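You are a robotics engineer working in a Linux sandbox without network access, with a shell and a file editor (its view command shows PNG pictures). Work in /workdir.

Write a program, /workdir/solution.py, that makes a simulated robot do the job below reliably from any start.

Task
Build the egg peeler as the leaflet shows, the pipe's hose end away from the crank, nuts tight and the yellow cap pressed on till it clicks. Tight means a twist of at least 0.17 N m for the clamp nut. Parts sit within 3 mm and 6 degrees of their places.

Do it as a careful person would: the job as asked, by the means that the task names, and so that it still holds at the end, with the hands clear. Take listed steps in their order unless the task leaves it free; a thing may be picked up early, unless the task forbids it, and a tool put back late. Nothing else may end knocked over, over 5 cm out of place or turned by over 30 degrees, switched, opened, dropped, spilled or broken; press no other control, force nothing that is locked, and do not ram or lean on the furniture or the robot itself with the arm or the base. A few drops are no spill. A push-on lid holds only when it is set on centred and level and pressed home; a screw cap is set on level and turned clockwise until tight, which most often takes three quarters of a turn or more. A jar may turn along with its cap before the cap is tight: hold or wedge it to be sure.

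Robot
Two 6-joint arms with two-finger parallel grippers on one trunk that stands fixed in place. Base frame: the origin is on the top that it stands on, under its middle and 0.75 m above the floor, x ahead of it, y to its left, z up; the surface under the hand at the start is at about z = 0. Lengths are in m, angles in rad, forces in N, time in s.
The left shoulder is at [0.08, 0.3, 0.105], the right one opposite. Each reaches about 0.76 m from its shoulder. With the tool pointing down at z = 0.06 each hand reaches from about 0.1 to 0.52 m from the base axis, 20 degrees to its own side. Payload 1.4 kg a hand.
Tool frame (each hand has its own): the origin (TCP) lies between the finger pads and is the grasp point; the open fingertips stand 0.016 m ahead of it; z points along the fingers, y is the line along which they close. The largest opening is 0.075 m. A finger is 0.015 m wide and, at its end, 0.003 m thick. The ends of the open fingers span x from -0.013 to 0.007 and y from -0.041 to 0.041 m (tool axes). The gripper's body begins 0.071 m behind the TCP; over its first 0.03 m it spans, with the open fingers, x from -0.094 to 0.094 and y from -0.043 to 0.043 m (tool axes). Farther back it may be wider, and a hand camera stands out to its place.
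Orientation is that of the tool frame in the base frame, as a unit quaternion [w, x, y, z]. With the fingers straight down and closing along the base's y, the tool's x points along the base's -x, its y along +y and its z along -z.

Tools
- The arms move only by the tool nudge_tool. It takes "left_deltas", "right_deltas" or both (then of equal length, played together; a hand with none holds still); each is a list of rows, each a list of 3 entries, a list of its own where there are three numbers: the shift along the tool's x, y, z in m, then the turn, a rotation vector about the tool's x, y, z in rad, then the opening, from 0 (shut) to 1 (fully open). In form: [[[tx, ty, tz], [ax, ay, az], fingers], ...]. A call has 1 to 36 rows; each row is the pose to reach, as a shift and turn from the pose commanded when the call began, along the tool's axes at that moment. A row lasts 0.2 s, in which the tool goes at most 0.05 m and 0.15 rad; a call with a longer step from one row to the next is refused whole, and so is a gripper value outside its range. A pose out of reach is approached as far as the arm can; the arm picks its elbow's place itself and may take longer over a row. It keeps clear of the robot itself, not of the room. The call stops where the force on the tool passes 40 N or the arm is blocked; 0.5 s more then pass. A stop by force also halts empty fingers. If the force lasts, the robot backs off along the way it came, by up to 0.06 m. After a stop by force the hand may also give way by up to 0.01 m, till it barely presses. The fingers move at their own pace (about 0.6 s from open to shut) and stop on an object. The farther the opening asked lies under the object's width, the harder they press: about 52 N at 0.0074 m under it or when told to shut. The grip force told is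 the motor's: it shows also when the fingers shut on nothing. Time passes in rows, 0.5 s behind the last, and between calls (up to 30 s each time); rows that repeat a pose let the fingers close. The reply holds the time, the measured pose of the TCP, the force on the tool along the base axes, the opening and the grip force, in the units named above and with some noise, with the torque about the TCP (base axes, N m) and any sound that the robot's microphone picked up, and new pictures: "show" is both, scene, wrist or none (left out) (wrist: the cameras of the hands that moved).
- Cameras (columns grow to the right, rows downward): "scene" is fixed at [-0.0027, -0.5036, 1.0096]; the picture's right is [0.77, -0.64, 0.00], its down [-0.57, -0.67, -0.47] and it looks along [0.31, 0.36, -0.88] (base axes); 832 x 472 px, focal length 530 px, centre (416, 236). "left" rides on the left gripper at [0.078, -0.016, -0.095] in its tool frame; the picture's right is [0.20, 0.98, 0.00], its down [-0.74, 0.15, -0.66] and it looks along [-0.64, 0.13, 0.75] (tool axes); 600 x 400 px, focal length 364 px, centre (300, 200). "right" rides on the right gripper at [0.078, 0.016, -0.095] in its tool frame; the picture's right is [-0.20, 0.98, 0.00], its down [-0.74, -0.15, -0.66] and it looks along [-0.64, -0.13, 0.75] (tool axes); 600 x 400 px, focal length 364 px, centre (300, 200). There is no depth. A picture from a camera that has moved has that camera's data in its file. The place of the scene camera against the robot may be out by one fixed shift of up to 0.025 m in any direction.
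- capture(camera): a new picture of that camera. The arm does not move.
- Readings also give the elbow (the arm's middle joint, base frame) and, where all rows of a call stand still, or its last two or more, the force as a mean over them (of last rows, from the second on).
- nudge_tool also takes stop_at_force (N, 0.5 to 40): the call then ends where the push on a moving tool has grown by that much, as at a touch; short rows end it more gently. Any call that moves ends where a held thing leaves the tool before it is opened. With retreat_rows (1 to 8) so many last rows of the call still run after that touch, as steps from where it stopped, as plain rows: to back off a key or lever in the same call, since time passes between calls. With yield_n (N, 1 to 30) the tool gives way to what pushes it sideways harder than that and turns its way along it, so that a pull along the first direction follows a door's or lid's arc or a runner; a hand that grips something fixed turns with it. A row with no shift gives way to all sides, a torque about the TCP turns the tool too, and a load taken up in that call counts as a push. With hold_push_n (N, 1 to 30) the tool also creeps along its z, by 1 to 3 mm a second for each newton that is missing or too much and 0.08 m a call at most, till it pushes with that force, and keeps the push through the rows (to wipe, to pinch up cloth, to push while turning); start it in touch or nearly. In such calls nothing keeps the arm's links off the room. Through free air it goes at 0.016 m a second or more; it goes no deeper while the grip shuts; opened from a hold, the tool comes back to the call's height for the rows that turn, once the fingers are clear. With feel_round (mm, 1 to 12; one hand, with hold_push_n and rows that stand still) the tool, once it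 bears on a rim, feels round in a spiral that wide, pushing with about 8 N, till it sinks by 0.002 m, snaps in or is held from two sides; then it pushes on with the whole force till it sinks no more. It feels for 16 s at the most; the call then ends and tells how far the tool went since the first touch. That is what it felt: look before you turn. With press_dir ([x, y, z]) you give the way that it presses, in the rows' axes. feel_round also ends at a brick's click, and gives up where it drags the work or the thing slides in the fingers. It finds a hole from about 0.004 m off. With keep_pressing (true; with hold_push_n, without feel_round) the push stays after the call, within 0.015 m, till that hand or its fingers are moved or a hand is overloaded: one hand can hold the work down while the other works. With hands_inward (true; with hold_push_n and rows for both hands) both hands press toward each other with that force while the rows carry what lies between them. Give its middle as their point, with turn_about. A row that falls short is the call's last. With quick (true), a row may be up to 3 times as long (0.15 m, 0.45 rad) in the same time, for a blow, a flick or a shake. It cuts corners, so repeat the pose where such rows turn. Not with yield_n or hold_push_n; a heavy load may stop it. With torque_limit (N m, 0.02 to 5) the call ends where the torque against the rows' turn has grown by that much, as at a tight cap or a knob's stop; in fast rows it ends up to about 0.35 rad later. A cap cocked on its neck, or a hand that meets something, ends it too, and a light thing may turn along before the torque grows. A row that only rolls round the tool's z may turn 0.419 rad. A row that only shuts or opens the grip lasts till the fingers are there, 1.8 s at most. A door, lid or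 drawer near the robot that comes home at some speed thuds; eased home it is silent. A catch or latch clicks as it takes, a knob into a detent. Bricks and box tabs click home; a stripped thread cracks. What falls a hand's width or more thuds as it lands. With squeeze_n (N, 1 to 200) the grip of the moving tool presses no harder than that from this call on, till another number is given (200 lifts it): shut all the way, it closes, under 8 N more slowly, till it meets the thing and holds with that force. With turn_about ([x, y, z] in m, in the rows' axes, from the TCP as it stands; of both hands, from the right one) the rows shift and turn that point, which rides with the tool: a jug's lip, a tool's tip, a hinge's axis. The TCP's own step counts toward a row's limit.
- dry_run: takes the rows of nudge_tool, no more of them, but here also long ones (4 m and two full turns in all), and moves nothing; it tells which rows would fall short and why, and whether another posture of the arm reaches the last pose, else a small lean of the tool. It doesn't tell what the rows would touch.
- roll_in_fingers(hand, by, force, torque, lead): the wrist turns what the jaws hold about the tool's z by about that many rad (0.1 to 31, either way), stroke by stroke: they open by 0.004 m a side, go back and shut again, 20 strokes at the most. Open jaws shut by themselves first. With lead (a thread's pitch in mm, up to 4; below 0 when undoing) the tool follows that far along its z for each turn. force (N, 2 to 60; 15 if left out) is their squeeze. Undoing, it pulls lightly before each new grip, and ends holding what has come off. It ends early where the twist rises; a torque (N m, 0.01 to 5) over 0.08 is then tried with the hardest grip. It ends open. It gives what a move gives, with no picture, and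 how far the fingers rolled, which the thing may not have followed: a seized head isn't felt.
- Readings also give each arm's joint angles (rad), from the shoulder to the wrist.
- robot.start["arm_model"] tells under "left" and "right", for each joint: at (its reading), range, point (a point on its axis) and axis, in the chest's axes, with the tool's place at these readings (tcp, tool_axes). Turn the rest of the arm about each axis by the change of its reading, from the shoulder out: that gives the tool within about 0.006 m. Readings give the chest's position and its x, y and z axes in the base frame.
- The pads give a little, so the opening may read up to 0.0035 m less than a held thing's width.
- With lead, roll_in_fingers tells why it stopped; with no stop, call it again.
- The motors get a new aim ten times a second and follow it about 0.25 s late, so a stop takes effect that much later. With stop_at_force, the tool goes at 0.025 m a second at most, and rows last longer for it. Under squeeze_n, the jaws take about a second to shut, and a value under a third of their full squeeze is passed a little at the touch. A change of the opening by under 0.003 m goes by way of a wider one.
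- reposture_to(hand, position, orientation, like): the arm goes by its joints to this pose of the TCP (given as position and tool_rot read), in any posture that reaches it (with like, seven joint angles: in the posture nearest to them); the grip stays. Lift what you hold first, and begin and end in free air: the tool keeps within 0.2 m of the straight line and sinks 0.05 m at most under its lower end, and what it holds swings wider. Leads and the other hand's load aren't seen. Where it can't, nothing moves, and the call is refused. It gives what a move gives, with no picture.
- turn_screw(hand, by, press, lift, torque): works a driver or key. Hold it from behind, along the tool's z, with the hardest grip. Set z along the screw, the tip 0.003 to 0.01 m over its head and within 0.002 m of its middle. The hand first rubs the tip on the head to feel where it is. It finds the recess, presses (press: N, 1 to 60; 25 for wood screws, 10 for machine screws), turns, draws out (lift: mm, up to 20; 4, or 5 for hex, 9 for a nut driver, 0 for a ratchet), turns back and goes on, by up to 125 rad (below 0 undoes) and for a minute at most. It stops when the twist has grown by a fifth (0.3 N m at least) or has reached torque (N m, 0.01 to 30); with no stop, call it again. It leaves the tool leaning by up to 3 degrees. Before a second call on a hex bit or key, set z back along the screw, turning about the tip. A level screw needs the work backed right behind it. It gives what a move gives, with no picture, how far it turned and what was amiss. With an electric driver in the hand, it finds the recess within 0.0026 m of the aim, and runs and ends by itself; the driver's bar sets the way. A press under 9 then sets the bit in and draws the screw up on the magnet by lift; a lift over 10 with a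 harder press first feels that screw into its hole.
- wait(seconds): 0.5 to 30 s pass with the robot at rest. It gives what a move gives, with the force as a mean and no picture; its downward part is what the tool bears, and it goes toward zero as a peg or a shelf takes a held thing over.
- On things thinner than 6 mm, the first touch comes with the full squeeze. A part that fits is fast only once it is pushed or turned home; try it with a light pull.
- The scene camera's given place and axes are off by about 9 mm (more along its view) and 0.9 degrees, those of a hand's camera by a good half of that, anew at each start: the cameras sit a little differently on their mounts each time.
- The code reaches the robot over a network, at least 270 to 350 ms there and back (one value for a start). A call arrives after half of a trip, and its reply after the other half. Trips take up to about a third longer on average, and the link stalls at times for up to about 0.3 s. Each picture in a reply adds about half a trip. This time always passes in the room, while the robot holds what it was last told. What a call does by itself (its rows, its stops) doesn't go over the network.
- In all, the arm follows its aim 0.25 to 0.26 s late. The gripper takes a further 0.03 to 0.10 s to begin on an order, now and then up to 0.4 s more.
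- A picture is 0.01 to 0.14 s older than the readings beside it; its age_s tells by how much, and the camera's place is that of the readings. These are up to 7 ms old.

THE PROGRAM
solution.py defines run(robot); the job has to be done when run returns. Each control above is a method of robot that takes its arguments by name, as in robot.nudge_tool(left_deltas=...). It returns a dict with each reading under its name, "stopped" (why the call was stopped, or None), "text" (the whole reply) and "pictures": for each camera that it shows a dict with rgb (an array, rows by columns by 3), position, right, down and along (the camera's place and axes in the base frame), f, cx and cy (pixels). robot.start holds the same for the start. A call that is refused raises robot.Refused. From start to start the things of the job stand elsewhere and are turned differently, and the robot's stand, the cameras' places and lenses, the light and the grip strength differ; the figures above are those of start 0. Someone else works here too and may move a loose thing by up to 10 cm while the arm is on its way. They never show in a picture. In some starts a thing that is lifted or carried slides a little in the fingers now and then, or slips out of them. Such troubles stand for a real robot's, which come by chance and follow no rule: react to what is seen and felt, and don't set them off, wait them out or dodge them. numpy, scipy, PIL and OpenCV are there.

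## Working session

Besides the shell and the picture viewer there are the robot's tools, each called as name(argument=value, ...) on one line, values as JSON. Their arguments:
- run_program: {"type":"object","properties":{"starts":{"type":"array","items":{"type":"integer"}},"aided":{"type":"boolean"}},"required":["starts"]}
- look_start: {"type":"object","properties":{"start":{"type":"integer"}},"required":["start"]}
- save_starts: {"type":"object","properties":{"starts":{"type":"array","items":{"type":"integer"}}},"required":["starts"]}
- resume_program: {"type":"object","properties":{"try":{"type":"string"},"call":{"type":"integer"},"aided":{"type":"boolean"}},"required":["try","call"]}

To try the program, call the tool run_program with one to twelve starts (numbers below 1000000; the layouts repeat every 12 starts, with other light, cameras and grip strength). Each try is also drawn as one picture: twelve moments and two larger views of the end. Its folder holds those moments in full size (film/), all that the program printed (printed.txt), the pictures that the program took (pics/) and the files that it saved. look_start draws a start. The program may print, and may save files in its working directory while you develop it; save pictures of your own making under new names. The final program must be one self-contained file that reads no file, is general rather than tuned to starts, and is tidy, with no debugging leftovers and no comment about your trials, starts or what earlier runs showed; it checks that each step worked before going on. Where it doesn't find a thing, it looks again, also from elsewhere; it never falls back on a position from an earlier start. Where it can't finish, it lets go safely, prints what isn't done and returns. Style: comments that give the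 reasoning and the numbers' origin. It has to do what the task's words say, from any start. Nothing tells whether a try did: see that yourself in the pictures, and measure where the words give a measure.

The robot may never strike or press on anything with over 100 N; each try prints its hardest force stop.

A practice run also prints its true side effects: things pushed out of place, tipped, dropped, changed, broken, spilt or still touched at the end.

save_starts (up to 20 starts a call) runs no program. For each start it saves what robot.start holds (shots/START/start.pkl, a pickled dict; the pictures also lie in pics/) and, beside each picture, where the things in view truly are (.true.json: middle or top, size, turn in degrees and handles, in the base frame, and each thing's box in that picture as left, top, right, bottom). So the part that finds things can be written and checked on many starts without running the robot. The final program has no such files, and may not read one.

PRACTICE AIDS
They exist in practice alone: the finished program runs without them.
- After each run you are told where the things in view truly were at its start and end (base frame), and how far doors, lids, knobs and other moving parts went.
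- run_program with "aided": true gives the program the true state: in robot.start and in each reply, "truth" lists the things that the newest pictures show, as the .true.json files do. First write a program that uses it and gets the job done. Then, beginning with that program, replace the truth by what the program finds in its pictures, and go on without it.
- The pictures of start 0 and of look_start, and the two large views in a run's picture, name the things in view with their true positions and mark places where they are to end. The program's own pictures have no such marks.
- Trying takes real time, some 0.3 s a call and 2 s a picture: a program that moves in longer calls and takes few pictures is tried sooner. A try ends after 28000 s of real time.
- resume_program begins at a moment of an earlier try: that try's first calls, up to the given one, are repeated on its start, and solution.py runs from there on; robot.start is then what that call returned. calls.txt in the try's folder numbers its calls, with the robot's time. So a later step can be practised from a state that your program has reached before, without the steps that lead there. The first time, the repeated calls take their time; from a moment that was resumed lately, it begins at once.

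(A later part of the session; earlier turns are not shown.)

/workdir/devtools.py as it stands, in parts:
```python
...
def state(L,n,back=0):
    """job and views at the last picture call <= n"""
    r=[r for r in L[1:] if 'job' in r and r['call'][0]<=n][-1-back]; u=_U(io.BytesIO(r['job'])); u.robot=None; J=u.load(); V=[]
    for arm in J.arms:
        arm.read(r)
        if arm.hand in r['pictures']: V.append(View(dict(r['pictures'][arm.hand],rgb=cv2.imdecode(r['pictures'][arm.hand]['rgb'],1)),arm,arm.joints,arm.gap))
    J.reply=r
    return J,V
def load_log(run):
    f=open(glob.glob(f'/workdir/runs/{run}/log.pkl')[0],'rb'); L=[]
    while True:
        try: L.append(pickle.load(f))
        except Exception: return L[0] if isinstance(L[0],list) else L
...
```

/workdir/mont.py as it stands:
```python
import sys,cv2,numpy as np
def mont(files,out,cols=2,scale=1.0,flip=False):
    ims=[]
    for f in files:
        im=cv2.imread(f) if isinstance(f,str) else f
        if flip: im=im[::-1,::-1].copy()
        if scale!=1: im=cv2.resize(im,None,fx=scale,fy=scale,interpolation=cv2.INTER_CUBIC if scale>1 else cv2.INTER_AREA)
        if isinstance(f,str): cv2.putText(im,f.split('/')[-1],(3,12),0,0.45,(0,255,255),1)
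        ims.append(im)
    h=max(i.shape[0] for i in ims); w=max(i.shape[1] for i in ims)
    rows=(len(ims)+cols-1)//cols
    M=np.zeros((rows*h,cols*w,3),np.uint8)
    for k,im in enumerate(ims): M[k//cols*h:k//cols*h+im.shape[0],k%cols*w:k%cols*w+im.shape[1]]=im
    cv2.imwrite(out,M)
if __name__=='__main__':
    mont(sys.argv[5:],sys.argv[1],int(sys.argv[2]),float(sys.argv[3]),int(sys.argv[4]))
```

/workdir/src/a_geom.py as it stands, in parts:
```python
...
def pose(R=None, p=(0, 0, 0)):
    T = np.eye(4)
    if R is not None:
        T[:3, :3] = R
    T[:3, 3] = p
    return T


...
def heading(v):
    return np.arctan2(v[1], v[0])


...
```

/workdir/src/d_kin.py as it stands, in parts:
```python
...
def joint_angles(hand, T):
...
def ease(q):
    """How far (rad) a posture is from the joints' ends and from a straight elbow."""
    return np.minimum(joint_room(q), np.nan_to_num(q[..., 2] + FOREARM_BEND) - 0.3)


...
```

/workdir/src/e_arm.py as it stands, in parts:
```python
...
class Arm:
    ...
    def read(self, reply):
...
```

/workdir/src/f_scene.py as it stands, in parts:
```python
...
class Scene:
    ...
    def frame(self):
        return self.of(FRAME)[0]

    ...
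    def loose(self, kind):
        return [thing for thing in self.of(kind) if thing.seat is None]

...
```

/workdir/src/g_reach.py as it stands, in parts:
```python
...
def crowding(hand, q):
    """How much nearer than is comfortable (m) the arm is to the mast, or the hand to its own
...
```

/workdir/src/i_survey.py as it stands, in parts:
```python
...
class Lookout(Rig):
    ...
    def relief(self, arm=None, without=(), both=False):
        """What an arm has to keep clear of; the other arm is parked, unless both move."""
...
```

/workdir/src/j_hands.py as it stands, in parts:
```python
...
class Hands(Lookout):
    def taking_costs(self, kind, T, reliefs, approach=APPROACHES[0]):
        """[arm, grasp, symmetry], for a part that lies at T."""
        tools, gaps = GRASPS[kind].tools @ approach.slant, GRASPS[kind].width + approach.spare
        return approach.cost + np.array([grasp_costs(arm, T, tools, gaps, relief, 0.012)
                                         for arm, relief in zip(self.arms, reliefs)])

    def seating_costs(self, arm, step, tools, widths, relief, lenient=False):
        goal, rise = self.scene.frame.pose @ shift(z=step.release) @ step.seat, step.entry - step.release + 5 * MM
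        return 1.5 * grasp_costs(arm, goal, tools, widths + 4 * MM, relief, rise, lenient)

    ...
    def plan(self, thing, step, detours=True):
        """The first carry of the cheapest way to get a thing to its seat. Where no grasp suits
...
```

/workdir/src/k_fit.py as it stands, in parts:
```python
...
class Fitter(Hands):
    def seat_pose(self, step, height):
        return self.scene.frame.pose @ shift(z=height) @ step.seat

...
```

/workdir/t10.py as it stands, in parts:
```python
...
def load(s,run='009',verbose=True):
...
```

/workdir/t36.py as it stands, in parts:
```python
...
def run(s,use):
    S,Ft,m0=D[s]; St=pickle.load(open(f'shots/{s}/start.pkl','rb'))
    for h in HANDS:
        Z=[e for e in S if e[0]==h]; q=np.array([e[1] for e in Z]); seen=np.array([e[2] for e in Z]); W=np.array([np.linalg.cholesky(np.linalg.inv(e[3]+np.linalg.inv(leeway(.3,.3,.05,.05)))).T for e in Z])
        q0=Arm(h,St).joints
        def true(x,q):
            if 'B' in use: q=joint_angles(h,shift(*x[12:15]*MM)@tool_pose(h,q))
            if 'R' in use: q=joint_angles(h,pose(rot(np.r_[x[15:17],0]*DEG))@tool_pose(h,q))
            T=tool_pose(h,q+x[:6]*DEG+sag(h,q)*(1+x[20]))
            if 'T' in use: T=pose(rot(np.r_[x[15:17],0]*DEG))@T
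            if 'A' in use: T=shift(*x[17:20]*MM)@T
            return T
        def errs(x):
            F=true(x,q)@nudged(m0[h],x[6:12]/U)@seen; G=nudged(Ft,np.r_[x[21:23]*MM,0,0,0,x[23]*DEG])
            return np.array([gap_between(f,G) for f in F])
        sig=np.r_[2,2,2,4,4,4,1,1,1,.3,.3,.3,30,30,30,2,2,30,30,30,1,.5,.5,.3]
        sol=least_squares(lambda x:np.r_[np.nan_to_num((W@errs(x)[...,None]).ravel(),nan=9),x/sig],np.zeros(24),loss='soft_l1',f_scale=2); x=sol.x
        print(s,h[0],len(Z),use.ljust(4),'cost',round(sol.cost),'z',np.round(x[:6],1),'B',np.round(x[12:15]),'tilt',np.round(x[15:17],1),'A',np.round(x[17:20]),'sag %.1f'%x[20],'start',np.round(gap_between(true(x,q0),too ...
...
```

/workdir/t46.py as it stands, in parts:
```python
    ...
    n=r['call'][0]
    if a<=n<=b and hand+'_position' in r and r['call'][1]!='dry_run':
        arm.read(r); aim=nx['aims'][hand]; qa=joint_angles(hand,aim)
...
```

```bash
cd /workdir; for s in 2 7 9; do echo == $s; n=$(grep -n "PICK spindle cap" runs/026_start$s/notes.txt | tail -1 | cut -d: -f1); n=$(grep -n "PICK spindle cap" runs/026_start$s/notes.txt | head -1 | cut -d: -f1); tail -n +$n runs/026_start$s/notes.txt | grep -v "load\|frame" | head -22 | cut -c1-150; done; sed -n 1,60p src/c_vision.py | grep -n -A12 "FINGER_TIP ="
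```

```text
== 2
459 1066 PICK spindle cap right 1.08 [164.5 -102.5 9.1] [0.1 0.0 10.2] [1.7 -0.0 -9.9] False
461 1069  see spindle cap right 0.92 1.00 [0.6 0.1 0.7 0.1 -0.4 0.0]
464 1074  gap 18.60 19.80 off [-0.7 -0.5 0.2 -0.1 -0.1 0.1]
471 1087   off [-0.1 0.0 0.9 -0.0 -0.0 0.0]
474 1091  down [0.4 0.2 0.2 -0.0 -0.3 0.0] [0.5 0.0 0.6] 
479 1099  seated spindle cap 0.92 1.00 [0.3 0.3 1.3 0.1 -0.2 0.0]
486 1110   press [-0.1 0.0 3.6] [1.5 -0.3 6.6 0.4 -1.1 -0.3] 
487 1112   press [-0.8 -0.6 3.8] [2.3 -0.7 6.2 0.5 -1.3 -0.2] 
488 1113   press [-1.5 -0.5 5.9] [3.0 -0.7 5.8 0.7 -1.8 -0.3] 
489 1114   press [-1.8 -0.1 5.3] [3.4 -0.8 5.5 0.8 -1.9 -0.3] 
490 1116   press [-1.8 -1.7 6.9] [3.6 -0.9 5.1 1.0 -2.3 -0.4] 
491 1118   press [-1.4 -0.4 6.1] [4.3 -0.8 4.4 1.1 -2.8 -0.3] 
492 1119   press [-1.9 -1.4 7.4] [5.2 -0.2 3.9 1.1 -3.4 -0.5] 
493 1120   press [-1.7 -1.2 6.4] [6.8 0.6 3.3 1.3 -3.9 -0.4] 
494 1122   press [-1.3 -1.1 7.6] [7.3 0.8 2.8 1.6 -4.2 -0.3] 
495 1123   press [0.4 -0.4 6.7] [11.2 2.6 -0.3 2.0 -4.9 -0.6] 
496 1125   press [-1.8 -0.4 8.3] [12.0 2.5 -1.3 2.0 -5.3 -0.7] 
497 1126   press [-1.8 -1.9 8.8] [12.2 2.7 -1.5 2.5 -5.7 -0.6] 
498 1128   press [-0.9 -1.0 8.3] [12.8 3.6 -2.0 2.9 -6.2 -0.5] 
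500 1132 TROUBLE the cap has not clicked
510 1148   press [-0.6 0.0 4.9] [1.2 -0.1 6.7 0.3 -0.6 -0.1] 
511 1150   press [-1.1 0.4 5.3] [1.9 -0.6 6.5 0.2 -0.8 -0.1] 
== 7
436 1011 PICK spindle cap left 1.57 [289.7 46.5 8.2] [0.1 0.0 10.2] [1.6 0.5 -9.9] False
439 1022  see spindle cap left 0.95 1.00 [1.2 -1.0 0.2 0.5 -1.0 -0.0]
442 1027  gap 19.10 19.80 off [0.4 -0.6 0.4 -0.1 -0.0 -0.0]
451 1054   off [0.3 0.4 -0.0 -0.1 -0.2 -0.0]
454 1058  down [0.3 -1.2 1.1 -0.5 -0.1 -0.0] [-0.1 0.4 2.7] 
459 1066  seated spindle cap 0.96 1.00 [0.2 -0.3 1.1 -0.5 -0.0 0.0]
463 1072   press [-0.4 0.8 4.0] [0.2 -2.1 5.0 -0.8 0.1 -0.2] 
464 1074   press [-1.0 1.6 5.6] [-0.3 -3.0 4.4 -1.3 -0.2 -0.2] 
465 1075   press [-0.3 1.7 5.8] [-0.1 -4.7 3.7 -2.0 -0.6 -0.3] 
466 1076   press [0.3 2.7 6.5] [0.4 -5.3 3.3 -2.4 -0.8 -0.3] 
467 1078   press [-0.2 1.1 8.3] [0.5 -6.8 2.4 -3.0 -0.8 -0.2] 
468 1079   press [1.1 -0.7 5.7] [2.0 -10.3 -0.9 -4.3 -1.2 -0.3] 
469 1081   press [-0.2 0.4 8.7] [1.8 -10.5 -1.4 -4.4 -1.1 -0.3] 
470 1082   press [-0.7 2.7 11.6] [1.9 -10.9 -1.6 -4.6 -1.2 -0.3] 
471 1084   press [-0.2 2.4 11.8] [1.6 -12.0 -2.1 -5.1 -1.3 -0.3] 
472 1085   press [0.4 4.3 14.4] [2.1 -13.2 -2.7 -5.6 -1.4 -0.3] 
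473 1087   press [-1.0 2.7 14.6] [2.4 -13.5 -3.0 -5.9 -1.7 -0.1] 
474 1088   press [-2.1 4.6 17.2] [2.9 -13.7 -3.9 -6.2 -1.6 -0.1] 
475 1090   press [-1.1 2.0 15.1] [5.3 -15.2 -5.6 -6.7 -2.3 -0.1] 
477 1094 TROUBLE the cap has not clicked
487 1110   press [-0.3 0.6 4.1] [0.5 -3.0 4.9 -0.9 -0.2 -0.0] 
488 1111   press [0.4 1.6 5.4] [0.0 -3.6 4.4 -1.3 -0.2 0.1] 
== 9
644 1545 PICK spindle cap left 1.79 [422.3 -51.3 8.1] [0.9 1.6 10.0] [-1.7 -2.8 -9.4] False
646 1548  see spindle cap left 0.96 1.00 [-1.0 -1.3 -1.0 -0.5 0.3 -0.0]
651 1556  gap 18.90 19.80 off [0.6 -0.3 1.1 -0.1 -0.2 0.1]
658 1569   off [0.1 -0.0 0.4 0.2 -0.1 0.0]
661 1573  down [0.9 0.1 0.6 0.0 -0.3 0.0] [1.0 -0.8 0.7] 
666 1581  seated spindle cap 0.89 1.00 [0.5 -0.4 0.3 0.2 0.4 -0.0]
673 1592   press [0.9 0.5 2.8] [-0.5 -0.6 5.6 -0.3 0.0 -0.2] 
674 1594   press [1.6 0.3 3.8] [-1.0 -0.6 5.5 -0.7 -0.4 -0.2] 
675 1595   press [0.5 0.8 4.8] [-0.8 -0.4 5.1 -1.2 -0.3 -0.2] 
676 1596   press [0.6 1.8 5.0] [-1.0 -0.5 4.9 -1.6 -0.3 -0.2] 
677 1598   press [0.8 2.0 6.8] [-1.0 -0.8 4.8 -1.8 -0.2 -0.2] 
678 1599   press [0.7 1.5 5.2] [-1.3 -1.6 3.3 -2.3 -0.2 -0.2] 
679 1601   press [1.9 3.4 8.9] [-1.1 -1.6 2.8 -2.6 0.2 -0.1] 
680 1602   press [1.4 3.3 8.6] [-1.1 -2.0 2.5 -2.6 0.2 -0.1] 
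681 1604   press [1.1 3.2 9.5] [-1.0 -1.9 2.3 -3.2 0.0 0.0] 
682 1605   press [0.4 2.9 10.7] [-1.0 -2.3 2.0 -3.5 0.3 -0.1] 
683 1607   press [0.3 1.3 13.8] [-1.0 -4.5 2.3 -4.0 -0.1 -0.3] 
684 1608   press [0.2 2.6 14.4] [-0.9 -5.2 2.1 -4.4 -1.1 -0.3] 
685 1610   press [-0.1 2.1 15.1] [-0.8 -5.3 2.3 -4.7 -1.4 -0.3] 
687 1614 TROUBLE the cap has not clicked
695 1627   press [0.8 0.2 2.3] [-0.6 0.6 4.3 -0.5 0.0 -0.0] 
696 1629   press [-0.2 1.0 2.0] [-0.5 0.7 4.1 -0.9 -0.0 -0.1] 
8:FINGER_TIP = [(-7, 0, 14), (5, 0, 16.3), (-7, 2.6, 14), (6, 2.6, 16.3),
9-              (-30, 0, -12), (6.2, 0, -12), (-30, 4, -12), (6.2, 7.4, -12)]
10-FINGER_ROOT = FINGER_TIP[4:] + [(-82, 0, -70), (6.4, 0, -70), (-82, 8, -70), (6.4, 32, -70)]
11-FINGER = {side: Shape([hull(np.array(corners) * [1, side, 1]) for corners in (FINGER_TIP, FINGER_ROOT)])
12-          for side in BOTH}
13-
14-
15-def fingers_at(tool, gap):
16-    return [(FINGER[side], tool @ shift(y=side * gap / 2)) for side in BOTH]
17-
18-
19-class FingerOutline:
20-    """The edges of the open fingers that stand out against any background."""
```

```bash
cd /workdir; grep -h "!" runs/026_start*/notes.txt | cut -c1-160 | grep -v "short\|reach" | head -20; sed -n '/^695 /,/^72[0-9] /p' runs/026_start9/notes.txt | cut -c1-130 | head -24; python - <<'E'
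from devtools import *
for s in (2,9):
  L=load_log(f'026_start{s}')
  print(s,[(r['call'][0],np.round(np.array(t['centre'])*1000,1).tolist(),t.get('size')) for r in L[1:] for t in r.get('truth',[]) if 'cap' in t['name'] and t['centre'][2]>0.09 and 'pictures' in r][:14])
E
```

```text
128 380    ! thud, thud 
686 1426    ! snap 
166 452    !  stopped in row 3 (left hand): the arm was blocked (arm near the robot's body); the commanded pose is now the measured one
189 516    !  stopped in row 3 (left hand): the arm was blocked (arm near the robot's body); the commanded pose is now the measured one
226 668    !  stopped in row 3 (left hand): the arm was blocked (hand on something outside); the commanded pose is now the measured one
701 1636    ! snap 
695 1627   press [0.8 0.2 2.3] [-0.6 0.6 4.3 -0.5 0.0 -0.0] 
696 1629   press [-0.2 1.0 2.0] [-0.5 0.7 4.1 -0.9 -0.0 -0.1] 
697 1630   press [0.4 1.3 4.6] [-1.2 0.1 3.7 -1.2 -0.1 -0.1] 
698 1632   press [0.4 1.2 5.9] [-1.1 0.1 3.4 -1.7 0.3 -0.1] 
699 1633   press [0.8 2.0 9.0] [-0.6 0.3 3.2 -2.0 0.6 0.1] 
700 1635   press [1.2 1.5 7.6] [-1.0 0.5 3.2 -2.6 0.1 -0.0] 
701 1636    ! snap 
701 1636   press [1.1 3.1 9.4] [-1.0 0.3 3.1 -2.6 0.1 -0.0] snap
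703 1640 STAGE 9 done rss 591
705 1646  see spray pipe left 0.73 0.54 [-7.8 0.2 -2.5 0.9 0.0 0.2]
705 1646 PICK spray pipe left 2.90 [450.8 378.1 15.6] [-14.0 0.0 11.0] [0.3 0.1 -10.0] False
707 1649  see spray pipe left 0.76 0.56 [0.5 -0.1 -1.7 1.0 -0.0 -0.0]
715 1662  gap 11.00 12.00 off [0.8 0.7 -0.4 -0.1 -0.2 0.1]
719 1678   load 0.79 0.19 [0.0 0.1 0.6 0.0 -1.4 0.7]
719 1678   frame 0.56 0.42 [1.6 0.8 -0.5 0.1 -0.1 0.2]
721 1681   load 0.78 0.19 [0.0 -0.0 0.7 0.0 -0.4 -0.2]
2 [(692, [299.0, -2.0, 104.0], [0.02, 0.02, 0.016]), (693, [299.0, -2.0, 104.0], [0.02, 0.02, 0.016]), (694, [299.0, -2.0, 104.0], [0.02, 0.02, 0.016]), (695, [299.0, -2.0, 104.0], [0.02, 0.02, 0.016]), (696, [299.0, -2.0, 104.0], [0.02, 0.02, 0.016]), (697, [299.0, -2.0, 104.0], [0.02, 0.02, 0.016]), (698, [299.0, -2.0, 104.0], [0.02, 0.02, 0.016]), (699, [299.0, -2.0, 104.0], [0.02, 0.02, 0.016]), (709, [299.0, -2.0, 104.0], [0.02, 0.02, 0.016]), (710, [299.0, -2.0, 104.0], [0.02, 0.02, 0.016]), (711, [299.0, -2.0, 104.0], [0.02, 0.02, 0.016]), (712, [299.0, -2.0, 104.0], [0.02, 0.02, 0.016]), (713, [299.0, -2.0, 104.0], [0.02, 0.02, 0.016]), (714, [299.0, -2.0, 104.0], [0.02, 0.02, 0.016])]
9 []
```

```bash
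cd /workdir; cat src/i_survey.py; ls shots | head -30
```

```text
# ---------------------------------------------------------------- looking around

# Places on the table, 2 cm apart, that one of the arms can reach.
CELLS = np.array([(x, y, 0.012) for x in np.arange(0.02, 0.73, 0.02) for y in np.arange(-0.66, 0.67, 0.02)])
CELLS = CELLS[np.min([np.linalg.norm(CELLS - BASE[hand], axis=1) for hand in HANDS], axis=0) < 0.64]
CELLS = CELLS[np.min([np.linalg.norm(CELLS - T[:3, 3], axis=1) for _, T in ROBOT_PARTS], axis=0) > 0.06]

# Until they have been found, the frame and the parts may stand anywhere, and the leaflet anywhere
# at the back. While both arms move, each keeps to its half; else the other one is parked.
ANYTHING_LOW = (Shape([box((-100, 760), (-700, 700), (0, 108))]), np.eye(4))
ANY_LEAFLET = (Shape([slab((-700, 700), [(-480, 0), (-630, 270), (-760, 270), (-760, 0)])]), turn(EZ, np.pi / 2))
FENCE = Shape([box((-100, 430), (-40, 40), (0, 600))])
PARKED = {hand: np.array([1.0 * side, -0.3, 1.6, 1.3, 0, 0]) for hand, side in SIDE.items()}
PARKED_ARM = Shape([box((-105, 110), (-48, 48), (0, 420)), box((110, 340), (-60, 60), (0, 420))])


def sharpness(points, cameras):
    """How well, from 0 to 1, cameras [..., 4, 4] show things at points, by distance and slant."""
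    sight = np.float32(points) - np.float32(cameras[..., None, :3, 3])
    far = np.linalg.norm(sight, axis=-1)
    return np.minimum((0.27 / far) ** 2, 1) * ramp(-sight[..., 2] / far, 0.2, 0.6)


def rough_frames(view):
    """Poses that the frame may have in a picture; its two piers look alike from either end."""
    found = [T for _, T in Overhead(view, ROBOT_PARTS).search(FRAME, 0)[:3]]
    return found + [T @ shift(sum(PIERS) * MM) @ turn(EZ, np.pi) for T in found]


def around(places, spread):
    """Weights for CELLS: high near the places, and a little everywhere."""
    apart = np.linalg.norm(CELLS[:, None, :2] - np.array(places)[:, :2], axis=2).min(1)
    return np.exp(-0.5 * (apart / spread) ** 2) + 0.012


class Viewpoints:
    """Postures from which one arm can look at the table, on its own side and over everything."""

    def __init__(self, arm):
        self.arm = arm
        low, high = (-1.7, 0.1, 0.24, 2.0, -1.0, -2.0), (1.7, 0.44, 0.52, 3.5, 1.0, 2.0)
        q = bend_arm(*np.random.default_rng(0).uniform(low, high, (40000, 6)).T)
        q = q[(ease(q) > 0.1) & (crowding(arm.hand, np.nan_to_num(q)) < -0.01)][:6000]
        relief = Relief(ROBOT_PARTS + [ANYTHING_LOW, ANY_LEAFLET, (FENCE, shift(y=-0.04 * SIDE[arm.hand]))])
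        self.postures = q[clearance(relief, arm.true_tool(q), FULL_GAP, 14) > 0.03][:1500]
        # Directions from the camera, in steps of 10 pixels, in which the fingers leave the view free.
        slopes = np.stack([*np.meshgrid(np.arange(-29, 30), np.arange(-19, 16)), np.full((35, 59), 36.4)], -1)
        rays = apply(arm.mount, slopes.reshape(-1, 3))
        hidden = np.any([shape.hides(apply(inv(T), rays), apply(inv(T), arm.mount[:3, 3]), 3 * MM)
                         for shape, T in fingers_at(np.eye(4), FULL_GAP)], axis=0)
        self.free = np.pad(~hidden.reshape(35, 59), 1)
        self.freshness = np.ones(len(self.postures))

    def take(self, number):
        """That posture. It and those near it are passed over for the next few pictures."""
        eyes = (tool_pose(self.arm.hand, self.postures) @ self.arm.mount)[:, :3, 3]
        near = np.exp(-(np.linalg.norm(eyes - eyes[number], axis=1) / 0.07) ** 2)
        self.freshness = (0.1 + 0.9 * self.freshness) * (1 - near)
        return self.postures[number]

    def sights(self, points):
        """How well each posture shows each point."""
        cameras = np.float32(self.arm.true_tool(self.postures) @ self.arm.mount)
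        X = (np.float32(points) - cameras[:, None, :3, 3]) @ cameras[:, :3, :3]
        u, v = (np.clip(36.4 * X[..., k] / np.maximum(X[..., 2], 1e-3) + middle, 0, 2 * middle).astype(int)
                for k, middle in ((0, 30), (1, 20)))
        return self.free[np.minimum(v, 36), u] * sharpness(points, cameras)


class Lookout(Rig):
    """The robot with its picture of the table, and the ways to keep that up to date."""

    def __init__(self, robot):
        super().__init__(robot)
        self.scene = Scene()
        self.viewpoints = {arm: Viewpoints(arm) for arm in self.arms}
        self.sightings = []

    def relief(self, arm=None, without=(), both=False):
        """What an arm has to keep clear of; the other arm is parked, unless both move."""
        bodies = self.scene.bodies(without) + [ANY_LEAFLET] * bool(self.scene.missing([LEAFLET]))
        bodies += [ANYTHING_LOW] * bool(self.scene.missing([FRAME]))
        for hand in HANDS:
            if arm and hand != arm.hand:
                bodies.append((FENCE, shift(y=0.04 * SIDE[hand])) if both else
                              (PARKED_ARM, shift(*BASE[hand]) @ turn(EZ, PARKED[hand][0])))
        return Relief(bodies)

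    def park(self, arms):
        for arm in arms:
            if np.abs(arm.joints - PARKED[arm.hand]).max() > 0.1:
                self.travel({arm: (PARKED[arm.hand], self.relief())})

    def go(self, arm, q):
        self.park([other for other in self.arms if other is not arm])
        self.travel({arm: (q, self.relief(arm))})

    def look_from(self, goals):
        """Send arms to postures on their own sides, and take a picture with each."""
        self.travel({arm: (q, self.relief(arm, both=len(goals) > 1)) for arm, q in goals.items()})
        return self.looks(list(goals))

    def look_at(self, unseen, arms):
        """Take the pictures that show the most of what is unseen (a weight for each of CELLS,
        which is lowered by as much as they do show)."""
        goals, left, open_ = {}, unseen.copy(), unseen > 0.01 * unseen.max()
        for arm in arms:
            points = self.viewpoints[arm]
            sights = points.sights(CELLS[open_])
            way = np.abs(points.postures - arm.joints).max(1)
            best = (sights @ np.float32(left[open_]) * (1 - 0.04 * way) * points.freshness).argmax()
            goals[arm] = points.take(best)
            left[open_] *= 1 - 0.8 * sights[best]
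        views = self.look_from(goals)
        for view in views:
            unseen *= self.left_unseen(view)
        return views

    def left_unseen(self, view):
        """What a picture leaves of the chance that something lies at each of CELLS unnoticed."""
        left = 1 - 0.8 * view.shows(CELLS, self.scene.bodies(self.scene.of(TRAY))) * sharpness(CELLS, view.pose)
        for leaflet in self.scene.of(LEAFLET):
            x, y, _ = apply(inv(leaflet.pose), CELLS).T
            left[(x > 0.18) | ((x > 0.03) & (np.abs(y) < 0.2))] = 0
        return left

    def survey(self):
        views = self.find_frame()
        views += self.study_frame()
        unseen = np.ones(len(CELLS))
        for view in views:
            view.refresh()
            unseen *= self.left_unseen(view)
        for _ in range(4):
            views += self.look_at(unseen, self.arms)
        self.search((TRAY, LEAFLET, *PARTS), unseen, views)

    def find_frame(self):
        """Look at the middle of the table till the frame shows whole. The first pictures also
        tell where each camera sits on its gripper."""
        unseen = np.exp(-0.5 * (((CELLS - [0.35, 0, 0]) / [0.12, 0.17, 1]) ** 2).sum(1))
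        views, mounts, found = [], {}, []
        for round_ in range(8):
            new = self.look_at(unseen, self.arms)
            views += new
            for view in new:
                mount, score = measure_mount(view)
                if score > mounts.get(view.arm, 0):
                    mounts[view.arm], view.arm.measured_mount = score, mount
                    view.arm.set_errors(view.arm.errors)
                view.refresh()
                found += [(rate(view, FRAME, T, ROBOT_PARTS, (8, 5, 3, 1.5, 0.8), UNCALIBRATED), view)
                          for T in rough_frames(view)]
            match, view = max(found, key=lambda entry: entry[0].score * ramp(entry[0].share, 0.3, 0.9))
            if round_ > 0 and match.score * ramp(match.share, 0.3, 0.9) > 0.68 - 0.03 * round_:
                self.sightings.append(sighting(view, match))
                self.scene.things.append(Thing(FRAME, calibrate(self.arms, self.sightings)))
                self.sight_frame([other for other in views if other is not view])
                return views
        raise Trouble("the frame is not to be seen")

    def sight_frame(self, views):
        """Calibrate the arms further with those of the views that show the frame well."""
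        frame = self.scene.frame
        for view in views:
            view.refresh()
            matches = [rate(view, FRAME, T, ROBOT_PARTS, (8, 5, 3, 1.5, 0.8), UNCALIBRATED)
                       for T in (frame.pose, slid(view, FRAME.shape, frame.pose, 0.04))]
            match = max(matches, key=lambda match: match.score)
            if match.score > 0.6 and match.share > 0.4:
                self.sightings.append(sighting(view, match))
                frame.pose = calibrate(self.arms, self.sightings)

    def study_frame(self):
        """Look at the frame from postures that differ as much as they can in every joint."""
        views, tried = [], {arm: [s.joints for s in self.sightings if s.arm is arm] for arm in self.arms}
        for round_ in range(7):
            if round_ >= 3 and min(sum(s.arm is arm for s in self.sightings) for arm in self.arms) >= 5:
                break
            goals = {}
            for arm, points in self.viewpoints.items():
                sights = points.sights(apply(self.scene.frame.pose, thinned(FRAME.shape.edges, 60)[:, :3]))
                worth = (sights > 0).mean(1) ** 3 * sights.mean(1) ** 0.5
                good = points.postures[np.argsort(worth)[-70:]]
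                apart = (good[:, None] - np.array(tried[arm] + [np.full(6, 9)])) * [1, 1, 1, 1, 1, 0.4]
                goals[arm] = good[np.linalg.norm(apart, axis=2).min(1).argmax()]
                tried[arm].append(goals[arm])
            views += self.look_from(goals)
            self.sight_frame(views[-2:])
        return views

    def search(self, kinds, unseen, views):
        """Find what is missing of these kinds, in the views given and in as many more as it takes.
        The longer it takes, the fainter a find will do; each is checked from close by later."""
        overheads = []
        for least in (0.56, 0.54, 0.5, 0.46, 0.42, 0.38, 0.34, 0.34):
            hiders = self.scene.bodies(self.scene.of(TRAY))
            overheads += [Overhead(view, hiders) for view in views[len(overheads):]]
            self.scene.find([kind for kind in kinds if kind.facing], views, overheads, least - 0.14)
            self.scene.find([kind for kind in kinds if not kind.facing], views, overheads, least)
            if not self.scene.missing(kinds):
                return
            for _ in range(2):
                views += self.look_at(unseen, self.arms)

    def seek(self, kind, places):
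        """Search for what is missing of one kind, at first around some places."""
        self.park(self.arms)
        for arm in self.arms:
            arm.opening = 1.0
        unseen = around(places, 0.06) if len(places) else np.ones(len(CELLS))
        self.search([kind], unseen, self.look_at(unseen, self.arms) + self.look_at(unseen, self.arms))

    def fit_frame(self, view, known, starts=()):
        """The frame with all that is on it, as one more picture shows it. `known` is the inverse
        variance of its pose so far; the new one is returned."""
        frame = self.scene.frame
        hiders = self.scene.hiders(view, frame.pose, FRAME.radius, [frame] + self.scene.fitted) + view.arm.held(view)
        matches = [fit(view, self.scene.assembly(), T, known, (5, 3, 1.5, 0.8), hiders) for T in (frame.pose, *starts)]
        match = max(matches, key=lambda match: match.score + 0.05 * (match is matches[0]))
        note("  frame", match.score, match.share, gap_between(match.pose, frame.pose) * U)
        if match.score < 0.33 and match.share > 0.15:
            raise Missing(frame)
        self.scene.move_frame(match.pose)
        return np.linalg.inv(np.linalg.inv(match.certainty + known) + np.linalg.inv(leeway(0.3, 0.3, 0.1, 0.1)))

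    def place_frame(self, view):
        """The same for a first picture from another posture, in which the arm's errors differ."""
        start = slid(view, self.scene.assembly(), self.scene.frame.pose, 0.012, view.arm.held(view))
        return self.fit_frame(view, leeway(1.5, 1, 0.3, 0.4), [start])

    def seek_frame(self):
        self.park(self.arms)
        frame, whole = self.scene.frame, self.scene.assembly()
        unseen = around(apply(frame.pose, FRAME.shape.body), 0.03)
        for _ in range(6):
            found = [fit(view, whole, T, leeway(25, 1.5, 0.4, 8), (8, 5, 3, 1.5, 0.8), ROBOT_PARTS)
                     for view in self.look_at(unseen, [arm for arm in self.arms if not arm.load])
                     for T in [frame.pose] + rough_frames(view)]
            match = max(found, key=lambda match: match.score * ramp(match.share, 0.3, 0.7))
            note("  seek frame", match.score, match.share, gap_between(match.pose, frame.pose) * U)
            if match.score * ramp(match.share, 0.3, 0.7) > 0.48:
                return self.scene.move_frame(laid_flat(match.pose))
        raise Missing(frame)


UNCALIBRATED = leeway(30, 30, 6, 10)  # how far off a picture can be before the arm is calibrated
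0
1
10
11
2
3
4
5
6
7
8
9
```

```bash
cd /workdir; cat > t48.py <<'E'
from devtools import *
import mont
ims=[]
for s in range(12):
    st=pickle.load(open(f'shots/{s}/start.pkl','rb')); p=st['pictures']['scene']
    xs=np.arange(0.9,-0.3,-0.004); ys=np.arange(0.9,-0.9,-0.004)
    X=np.stack([*np.meshgrid(xs,ys,indexing='ij'),np.zeros((len(xs),len(ys)))],-1)-p['position']
    z=X@p['along']; u=p['f']*(X@p['right'])/z+p['cx']; v=p['f']*(X@p['down'])/z+p['cy']
    im=cv2.remap(np.ascontiguousarray(p['rgb'][...,::-1]),np.float32(u),np.float32(v),cv2.INTER_LINEAR)
    for x in (0,0.3,0.6): r=int((0.9-x)/0.004); im[r,::4]=(0,255,255)
    for y in (-0.6,-0.3,0,0.3,0.6): c=int((0.9-y)/0.004); im[::4,c]=(0,255,255)
    cv2.putText(im,str(s),(3,14),0,0.5,(0,255,0),1); ims.append(im)
mont.mont(ims,'v/a.png',3)
E
python t48.py && echo ok
```

```text
ok
```

View /workdir/v/a.png

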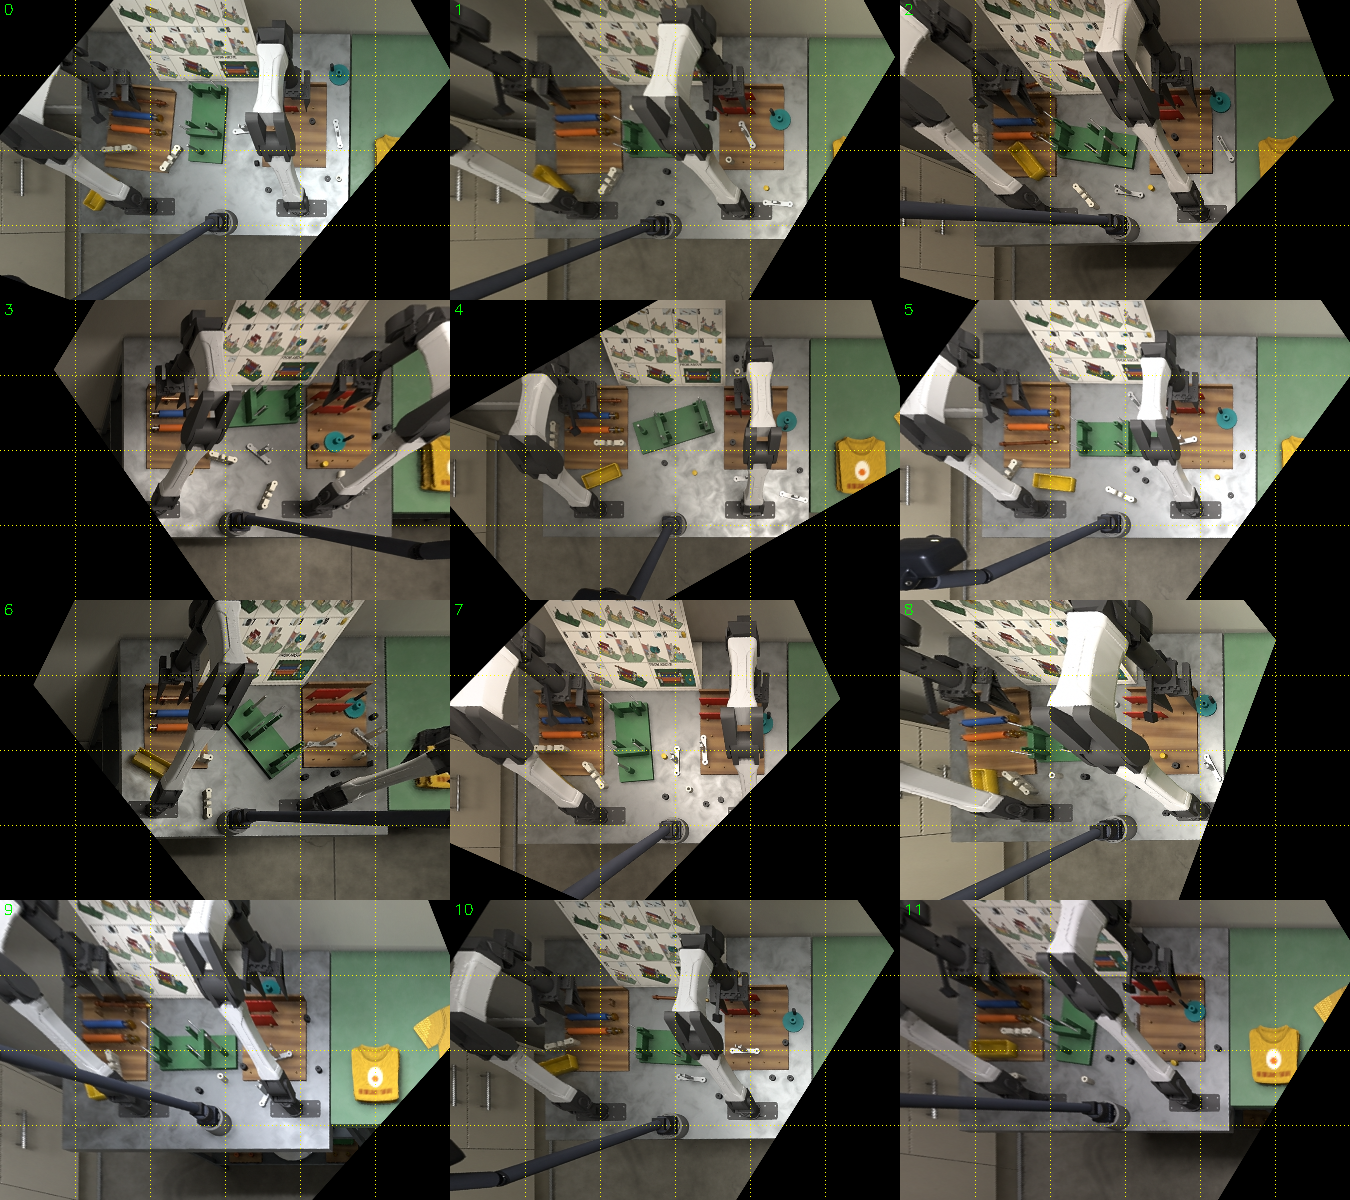

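```bash
cd /workdir; awk '$1>=60 && $1<=135' runs/026_start0/notes.txt | grep -v "load\|frame" | cut -c1-150; python - <<'E'
from devtools import *
np.set_printoptions(precision=2,suppress=True,linewidth=200)
for run,ns in (('026_start0',(85,86)),('026_start9',(158,166,180,181,189,204,226,234))):
  L=load_log(run); J,_=state(L,50)
  for r in L[1:]:
    if r['call'][0] in ns and r['call'][1]=='nudge_tool':
        for arm in J.arms:
            rows=r['rows'].get(arm.hand+'_deltas')
            if rows:
                arm.read(r); aim=r['aims'][arm.hand]; T=np.array([aim@pose(rot(np.array(a)),t) for t,a,_ in rows]); q=joint_angles(arm.hand,T)
                print(r['call'][0],arm.hand,len(rows),[ (k,str(v)[:110]) for k,v in r.items() if 'reach' in k],(r['stopped'] or '')[:90]); print('    from',q[0],'to',q[-1],'got',arm.joints,'ease',arm.ease(q).min().round(2),'crowd',crowding(arm.hand,q).max().round(3),crowding(arm.hand,arm.joints).round(3), arm.force)
E
```

```text
60 215  seated shell pan 0.67 0.76 [-1.0 -0.0 0.4 -3.8 0.5 0.4]
60 215 STAGE 0 done rss 530
62 222  see bearing block left 0.65 0.73 [0.0 -0.1 0.8 0.2 0.7 -0.1]
62 222 PICK bearing block left 0.08 [278.2 401.5 22.6] [0.0 2.7 7.6] [0.1 -1.7 -9.9] False
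65 233  see bearing block left 0.70 0.81 [-0.1 0.2 -0.8 -0.3 -0.6 -0.0]
68 238  gap 17.20 17.90 off [0.5 -0.1 0.5 0.1 -0.0 -0.0]
73 249   off [0.5 0.7 0.0 0.3 0.1 -0.3]
79 261  down [-0.2 -0.1 0.7 0.1 -0.0 -0.3] [0.4 -0.5 1.8] 
84 268  seated bearing block 0.64 0.64 [-0.6 -0.1 0.5 -0.2 0.6 -0.0]
85 272 TROUBLE a move was cut short: out of reach
86 275 TROUBLE a move was cut short: out of reach
90 290  see bearing block right 0.61 0.95 [-1.6 -0.4 -3.4 -1.2 0.8 0.2]
90 290 PICK bearing block right 9.42 [243.5 201.7 15.3] [0.0 2.0 12.0] [0.1 1.6 -9.9] [200.0 -40.0 13.0]
92 294  see bearing block right 0.64 0.98 [0.7 -0.2 -0.4 0.1 -0.3 -0.1]
96 301  gap 17.30 17.90 off [0.8 0.3 1.9 -0.0 -0.1 -0.0]
105 322 SET bearing block [200.0 -40.0 13.0] [-0.0 1.2 -0.7 0.1 0.2 -0.1] 
111 343  see bearing block left 0.78 0.10 [0.1 4.4 0.0 -0.6 0.0 -0.5]
111 343 PICK bearing block left 9.03 [200.1 -35.6 13.0] [0.0 -2.0 8.0] [-0.0 -0.1 -10.0] [60.0 600.0 13.0]
113 348  see bearing block left 0.61 0.84 [1.7 0.1 -0.0 0.7 -0.2 0.6]
117 355  gap 17.20 17.90 off [-0.2 0.6 -0.4 -0.0 0.1 0.1]
126 377 SET bearing block [60.0 600.0 13.0] [-0.2 1.2 0.5 0.2 -0.1 0.0] 
128 380    ! thud, thud 
131 387  see bearing block left 0.35 0.07 [-1.0 -0.8 -6.3 -1.0 0.2 0.2]
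131 387 PICK bearing block left 9.35 [59.0 599.2 6.7] [-0.0 -0.6 12.2] [-0.0 -1.9 -9.8] [60.0 600.0 13.0]
133 393  see bearing block left 0.03 0.84 [4.4 -4.9 -2.1 -0.1 1.3 -1.1]
133 393 TROUBLE the bearing block is not where it was
85 left 16 [('left hand out of reach, approached as far as the arm can', "row 14 (row 14: the arm would meet the robot's body; short by 0.007 m and 0.052 rad)")] 
    from [-0.71  0.32  1.45  1.24  0.16  0.93] to [-0.62 -0.85  2.59  0.61 -0.15  0.08] got [-0.63 -0.78  2.52  0.65 -0.13  0.13] ease 0.29 crowd 0.007 0.003 [0.2 0.4 0.2]
86 left 3 [('left hand out of reach, approached as far as the arm can', "row 1 (row 1: the arm would meet the robot's body; short by 0.005 m and 0.035 rad)")] 
    from [-0.62 -0.82  2.56  0.63 -0.14  0.1 ] to [-0.62 -0.85  2.59  0.61 -0.15  0.08] got [-0.63 -0.78  2.52  0.65 -0.13  0.13] ease 0.46 crowd 0.007 0.003 [ 0.3 -0.5 -0.1]
158 left 4 [('left hand out of reach, approached as far as the arm can', "row 3 (row 3: the arm would meet the robot's body; short by 0.003 m and 0.0 rad)")] 
    from [-1.37  0.45  1.59  0.4   0.44  0.55] to [-1.37  0.47  1.59  0.39  0.45  0.56] got [-1.37  0.46  1.59  0.4   0.45  0.56] ease 1.05 crowd -0.046 -0.046 [-0.1  0.7 -0.3]
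166 left 4 [] stopped in row 3 (left hand): the arm was blocked (arm near the robot's body); the command
    from [-1.4   0.71  1.1   0.96  0.02 -0.87] to [-1.4   0.72  1.12  0.93  0.02 -0.87] got [-1.4   0.7   1.1   0.92  0.04 -0.88] ease 0.56 crowd -0.036 -0.035 [ 1.1  0.5 -0.3]
180 left 4 [('left hand out of reach, approached as far as the arm can', "row 1 (row 1: the arm would meet the robot's body; short by 0.005 m and 0.0 rad)")] 
    from [-1.33  0.79  1.05  0.97  0.58  0.74] to [-1.34  0.79  1.1   0.91  0.58  0.74] got [-1.34  0.79  1.03  0.99  0.57  0.74] ease 0.5 crowd -0.054 -0.054 [ 0.4 -2.3  1. ]
181 left 4 [('left hand out of reach, approached as far as the arm can', "row 1 (row 1: the arm would meet the robot's body; short by 0.005 m and 0.0 rad)")] 
    from [-1.34  0.79  1.05  0.97  0.57  0.74] to [-1.34  0.79  1.1   0.92  0.58  0.74] got [-1.34  0.79  1.03  0.99  0.57  0.74] ease 0.5 crowd -0.054 -0.054 [ 0.6 -0.6  0.3]
189 left 4 [] stopped in row 3 (left hand): the arm was blocked (arm near the robot's body); the command
    from [-1.31  0.67  1.26  0.8   0.32 -0.84] to [-1.31  0.68  1.29  0.76  0.32 -0.85] got [-1.3   0.67  1.25  0.8   0.32 -0.85] ease 0.7 crowd -0.06 -0.062 [ 0.2  0.8 -0.4]
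204 left 4 [('left hand out of reach, approached as far as the arm can', "row 2 (row 2: the arm would meet the robot's body; short by 0.003 m and 0.0 rad)")] 
    from [-1.42  0.31  1.9  -0.01  0.27  0.43] to [-1.42  0.32  1.94 -0.08  0.27  0.41] got [-1.42  0.31  1.9  -0.02  0.26  0.42] ease 1.12 crowd -0.03 -0.03 [-0.2 -1.3  1.6]
226 left 4 [('left hand out of reach, approached as far as the arm can', "row 3 (row 3: the arm would meet the robot's body; short by 0.003 m and 0.017 rad)")] stopped in row 3 (left hand): the arm was blocked (hand on something outside); the command
    from [-1.3   1.01  0.63  1.32  0.34 -0.82] to [-1.31  1.04  0.6   1.34  0.31 -0.82] got [-1.3   0.99  0.64  1.3   0.35 -0.82] ease 0.03 crowd -0.06 -0.062 [ 0.2 -0.7 -0.1]
234 left 3 [('left hand out of reach, approached as far as the arm can', "row 1 (row 1: the arm would meet the robot's body; short by 0.004 m and 0.0 rad)")] 
    from [-1.4   0.59  1.34  0.67  0.36  0.6 ] to [-1.41  0.59  1.36  0.65  0.34  0.59] got [-1.39  0.59  1.32  0.7   0.37  0.61] ease 0.8 crowd -0.034 -0.039 [ 0.3 -0.2 -0.2]
```

```bash
cd /workdir; cat > t49.py <<'E'
from devtools import *
np.set_printoptions(precision=2,suppress=True,linewidth=200)
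L=load_log('026_start0'); J,_=state(L,111)
print(J.scene.frame.place/MM,heading(J.scene.frame.pose[:,0])/DEG,[len(a.setbacks) for a in J.arms],[(T[:3,3]/MM) for a in J.arms for T in a.setbacks])
th=[t for t in J.scene.loose(BLOCK)][0]; step=[s for s in STAGES[1] if s not in J.done][0]; print(th.place/MM,J.seat_pose(step,0)[:3,3]/MM)
g=GRASPS[BLOCK]; reliefs=[J.relief(a,[th]) for a in J.arms]
for clear in (0,1):
    if clear:
        for a in J.arms: a.setbacks=[]
    onward=np.array([J.seating_costs(a,step,g.tools,g.width,r).min(1) for a,r in zip(J.arms,reliefs)])
    take=J.taking_costs(BLOCK,th.pose,reliefs).min(2)
    print('onward',onward.min(1),'take',take.min(1),'sum',(onward+take+g.cost).min(1))
    c=J.plan(th,step); print(c.cost,c.arm.hand,c.stop is not None and c.stop[:3,3]/MM)
E
python t49.py
```

```text
[382.94  66.07  -0.51] 175.957678644183 [3, 0] [array([143.76, 458.8 ,  25.47]), array([246.43, 200.38,  98.54]), array([246.43, 200.38,  98.54])]
[200. -40.  13.] [507.92  57.13  61.89]
onward [2.12 3.18] take [-0. -0.] sum [5.53  inf]
5.532201909510556 left False
onward [2.12 3.18] take [-0. -0.] sum [5.53  inf]
5.532201909510556 left False
```

```bash
cd /workdir; cat > t50.py <<'E'
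from devtools import *
np.set_printoptions(precision=2,suppress=True,linewidth=200)
for run in sys.argv[1:]:
  L=load_log(run); J,_=state(L,50)
  for r in L[1:]:
    if r['call'][1]=='dry_run':
        for arm in J.arms:
            rows=r['rows'].get(arm.hand+'_deltas')
            if rows:
                aim=r['aims'][arm.hand]; T=np.array([aim@pose(rot(np.array(a)),t) for t,a,_ in rows]); q=joint_angles(arm.hand,T)
                print(run[-2:],r['call'][0],arm.hand,q[-1],T[-1][:3,3],'crowd',crowding(arm.hand,q).round(3)[[0,-1]],r['text'][:130].replace('\n',' '))
E
python t50.py 026_start0 026_start2 026_start7 026_start9 | cut -c1-250; grep -n -B1 -A8 "ROBOT_PARTS =" src/*.py
```

```text
t0 32 left [ 1.14 -0.24  2.42  1.   -0.21 -1.44] [0.14 0.46 0.03] crowd [-0.03 -0.02] left hand would fall short: row 6 (row 6: the arm would meet the robot's body; short by 0.022 m and 4.712 rad; another posture of 
t0 32 left [ 1.31 -0.2   2.38  1.06  0.13  1.87] [0.09 0.49 0.03] crowd [-0.05 -0.03] every row is in reach
t2 39 left [ 0.41 -0.09  2.29  0.86 -0.01 -0.28] [0.26 0.37 0.03] crowd [-0.03 -0.02] every row is in reach
t2 71 left [-1.3  -0.41  2.51  0.87  0.15  1.11] [0.12 0.13 0.03] crowd [-0.04 -0.02] every row is in reach
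t7 31 left [ 0.95 -0.12  2.34  0.86  0.08  0.08] [0.18 0.45 0.03] crowd [-0.02 -0.01] every row is in reach
t7 94 left [ 0.31  0.15  2.21  1.15  0.18 -0.27] [0.21 0.31 0.03] crowd [-0.01 -0.01] every row is in reach
t9 65 left [ 0.5  -0.21  2.38  0.93 -0.01  0.33] [0.2  0.4  0.03] crowd [-0.01  0.01] every row is in reach
t9 172 right [ 0.21  0.15  2.45  1.17 -0.39  0.54] [ 0.12 -0.2   0.03] crowd [0.01 0.  ] right hand would fall short: row 3, 4, 5, 6 (row 3: the arm would meet the robot's body; short by 0.009 m and 0.017 rad; no clear 
t9 175 left [-1.46  0.43  1.78  0.19 -0.12 -0.78] [ 0.11 -0.2   0.05] crowd [-0.02 -0.02] left hand would fall short: row 6 (row 6: the arm would meet the robot's body; short by 0.012 m and 0.0 rad; no clear posture reac
t9 196 right [ 0.52 -0.02  2.39  1.21 -0.13  0.89] [ 0.12 -0.2   0.03] crowd [ 0.03 -0.  ] right hand would fall short: row 1, 2, 3, 4, 5, 6 (row 1: the arm would meet the robot's body; short by 0.015 m and 0.244 rad; no 
t9 196 right [ 1.91  0.06  2.51  1.14  0.48 -0.65] [ 0.13 -0.19  0.04] crowd [0.01 0.01] right hand would fall short: row 4, 5, 6 (row 4: the arm would meet the robot's body; short by 0.01 m and 0.0 rad; no clear postur
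t9 210 right [ 1.55 -0.1   2.44  1.2   0.2  -1.06] [ 0.13 -0.2   0.04] crowd [0.01 0.  ] right hand would fall short: row 5, 6 (row 5: the arm would meet the robot's body; short by 0.011 m and 0.052 rad; no clear postur
t9 210 right [ 0.93 -0.29  2.41  1.26  0.2   1.43] [ 0.12 -0.2   0.04] crowd [0.03 0.01] right hand would fall short: row 2, 3, 4, 5, 6 (row 2: the arm would meet the robot's body; short by 0.015 m and 0.454 rad; no cle
t9 210 right [ 1.04  0.22  2.21  1.26  0.03 -0.08] [ 0.13 -0.2   0.03] crowd [0.02 0.01] right hand would fall short: row 4, 5, 6 (row 4: the arm would meet the robot's body; short by 0.004 m and 0.07 rad; another postu
t9 214 left [-1.46  0.62  1.39  0.66 -0.13 -0.87] [ 0.11 -0.2   0.04] crowd [-0.02 -0.02] left hand would fall short: row 5, 6 (row 5: the arm would meet the robot's body; short by 0.014 m and 0.0 rad; no clear posture r
t9 218 right [ 1.1  -0.29  2.42  1.29 -0.17 -1.65] [ 0.13 -0.2   0.04] crowd [0.01 0.01] right hand would fall short: row 5, 6 (row 5: the arm would meet the robot's body; short by 0.009 m and 0.035 rad; no clear postur
src/f_scene.py-30-ARM_FOOT = Shape([post(0, 0, 42, (0, 70))])
src/f_scene.py:31:ROBOT_PARTS = [(MAST, np.eye(4))] + [(ARM_FOOT, shift(*BASE[hand])) for hand in HANDS]
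src/f_scene.py-32-
src/f_scene.py-33-
src/f_scene.py-34-class Relief:
src/f_scene.py-35-    """The height of the table and all that stands on it, in cells of 1 mm. What is clear of it
src/f_scene.py-36-    can be reached from straight above."""
src/f_scene.py-37-
src/f_scene.py-38-    LOW, SIZE = np.array([-0.3, -0.9]), (1200, 1800)
src/f_scene.py-39-
```

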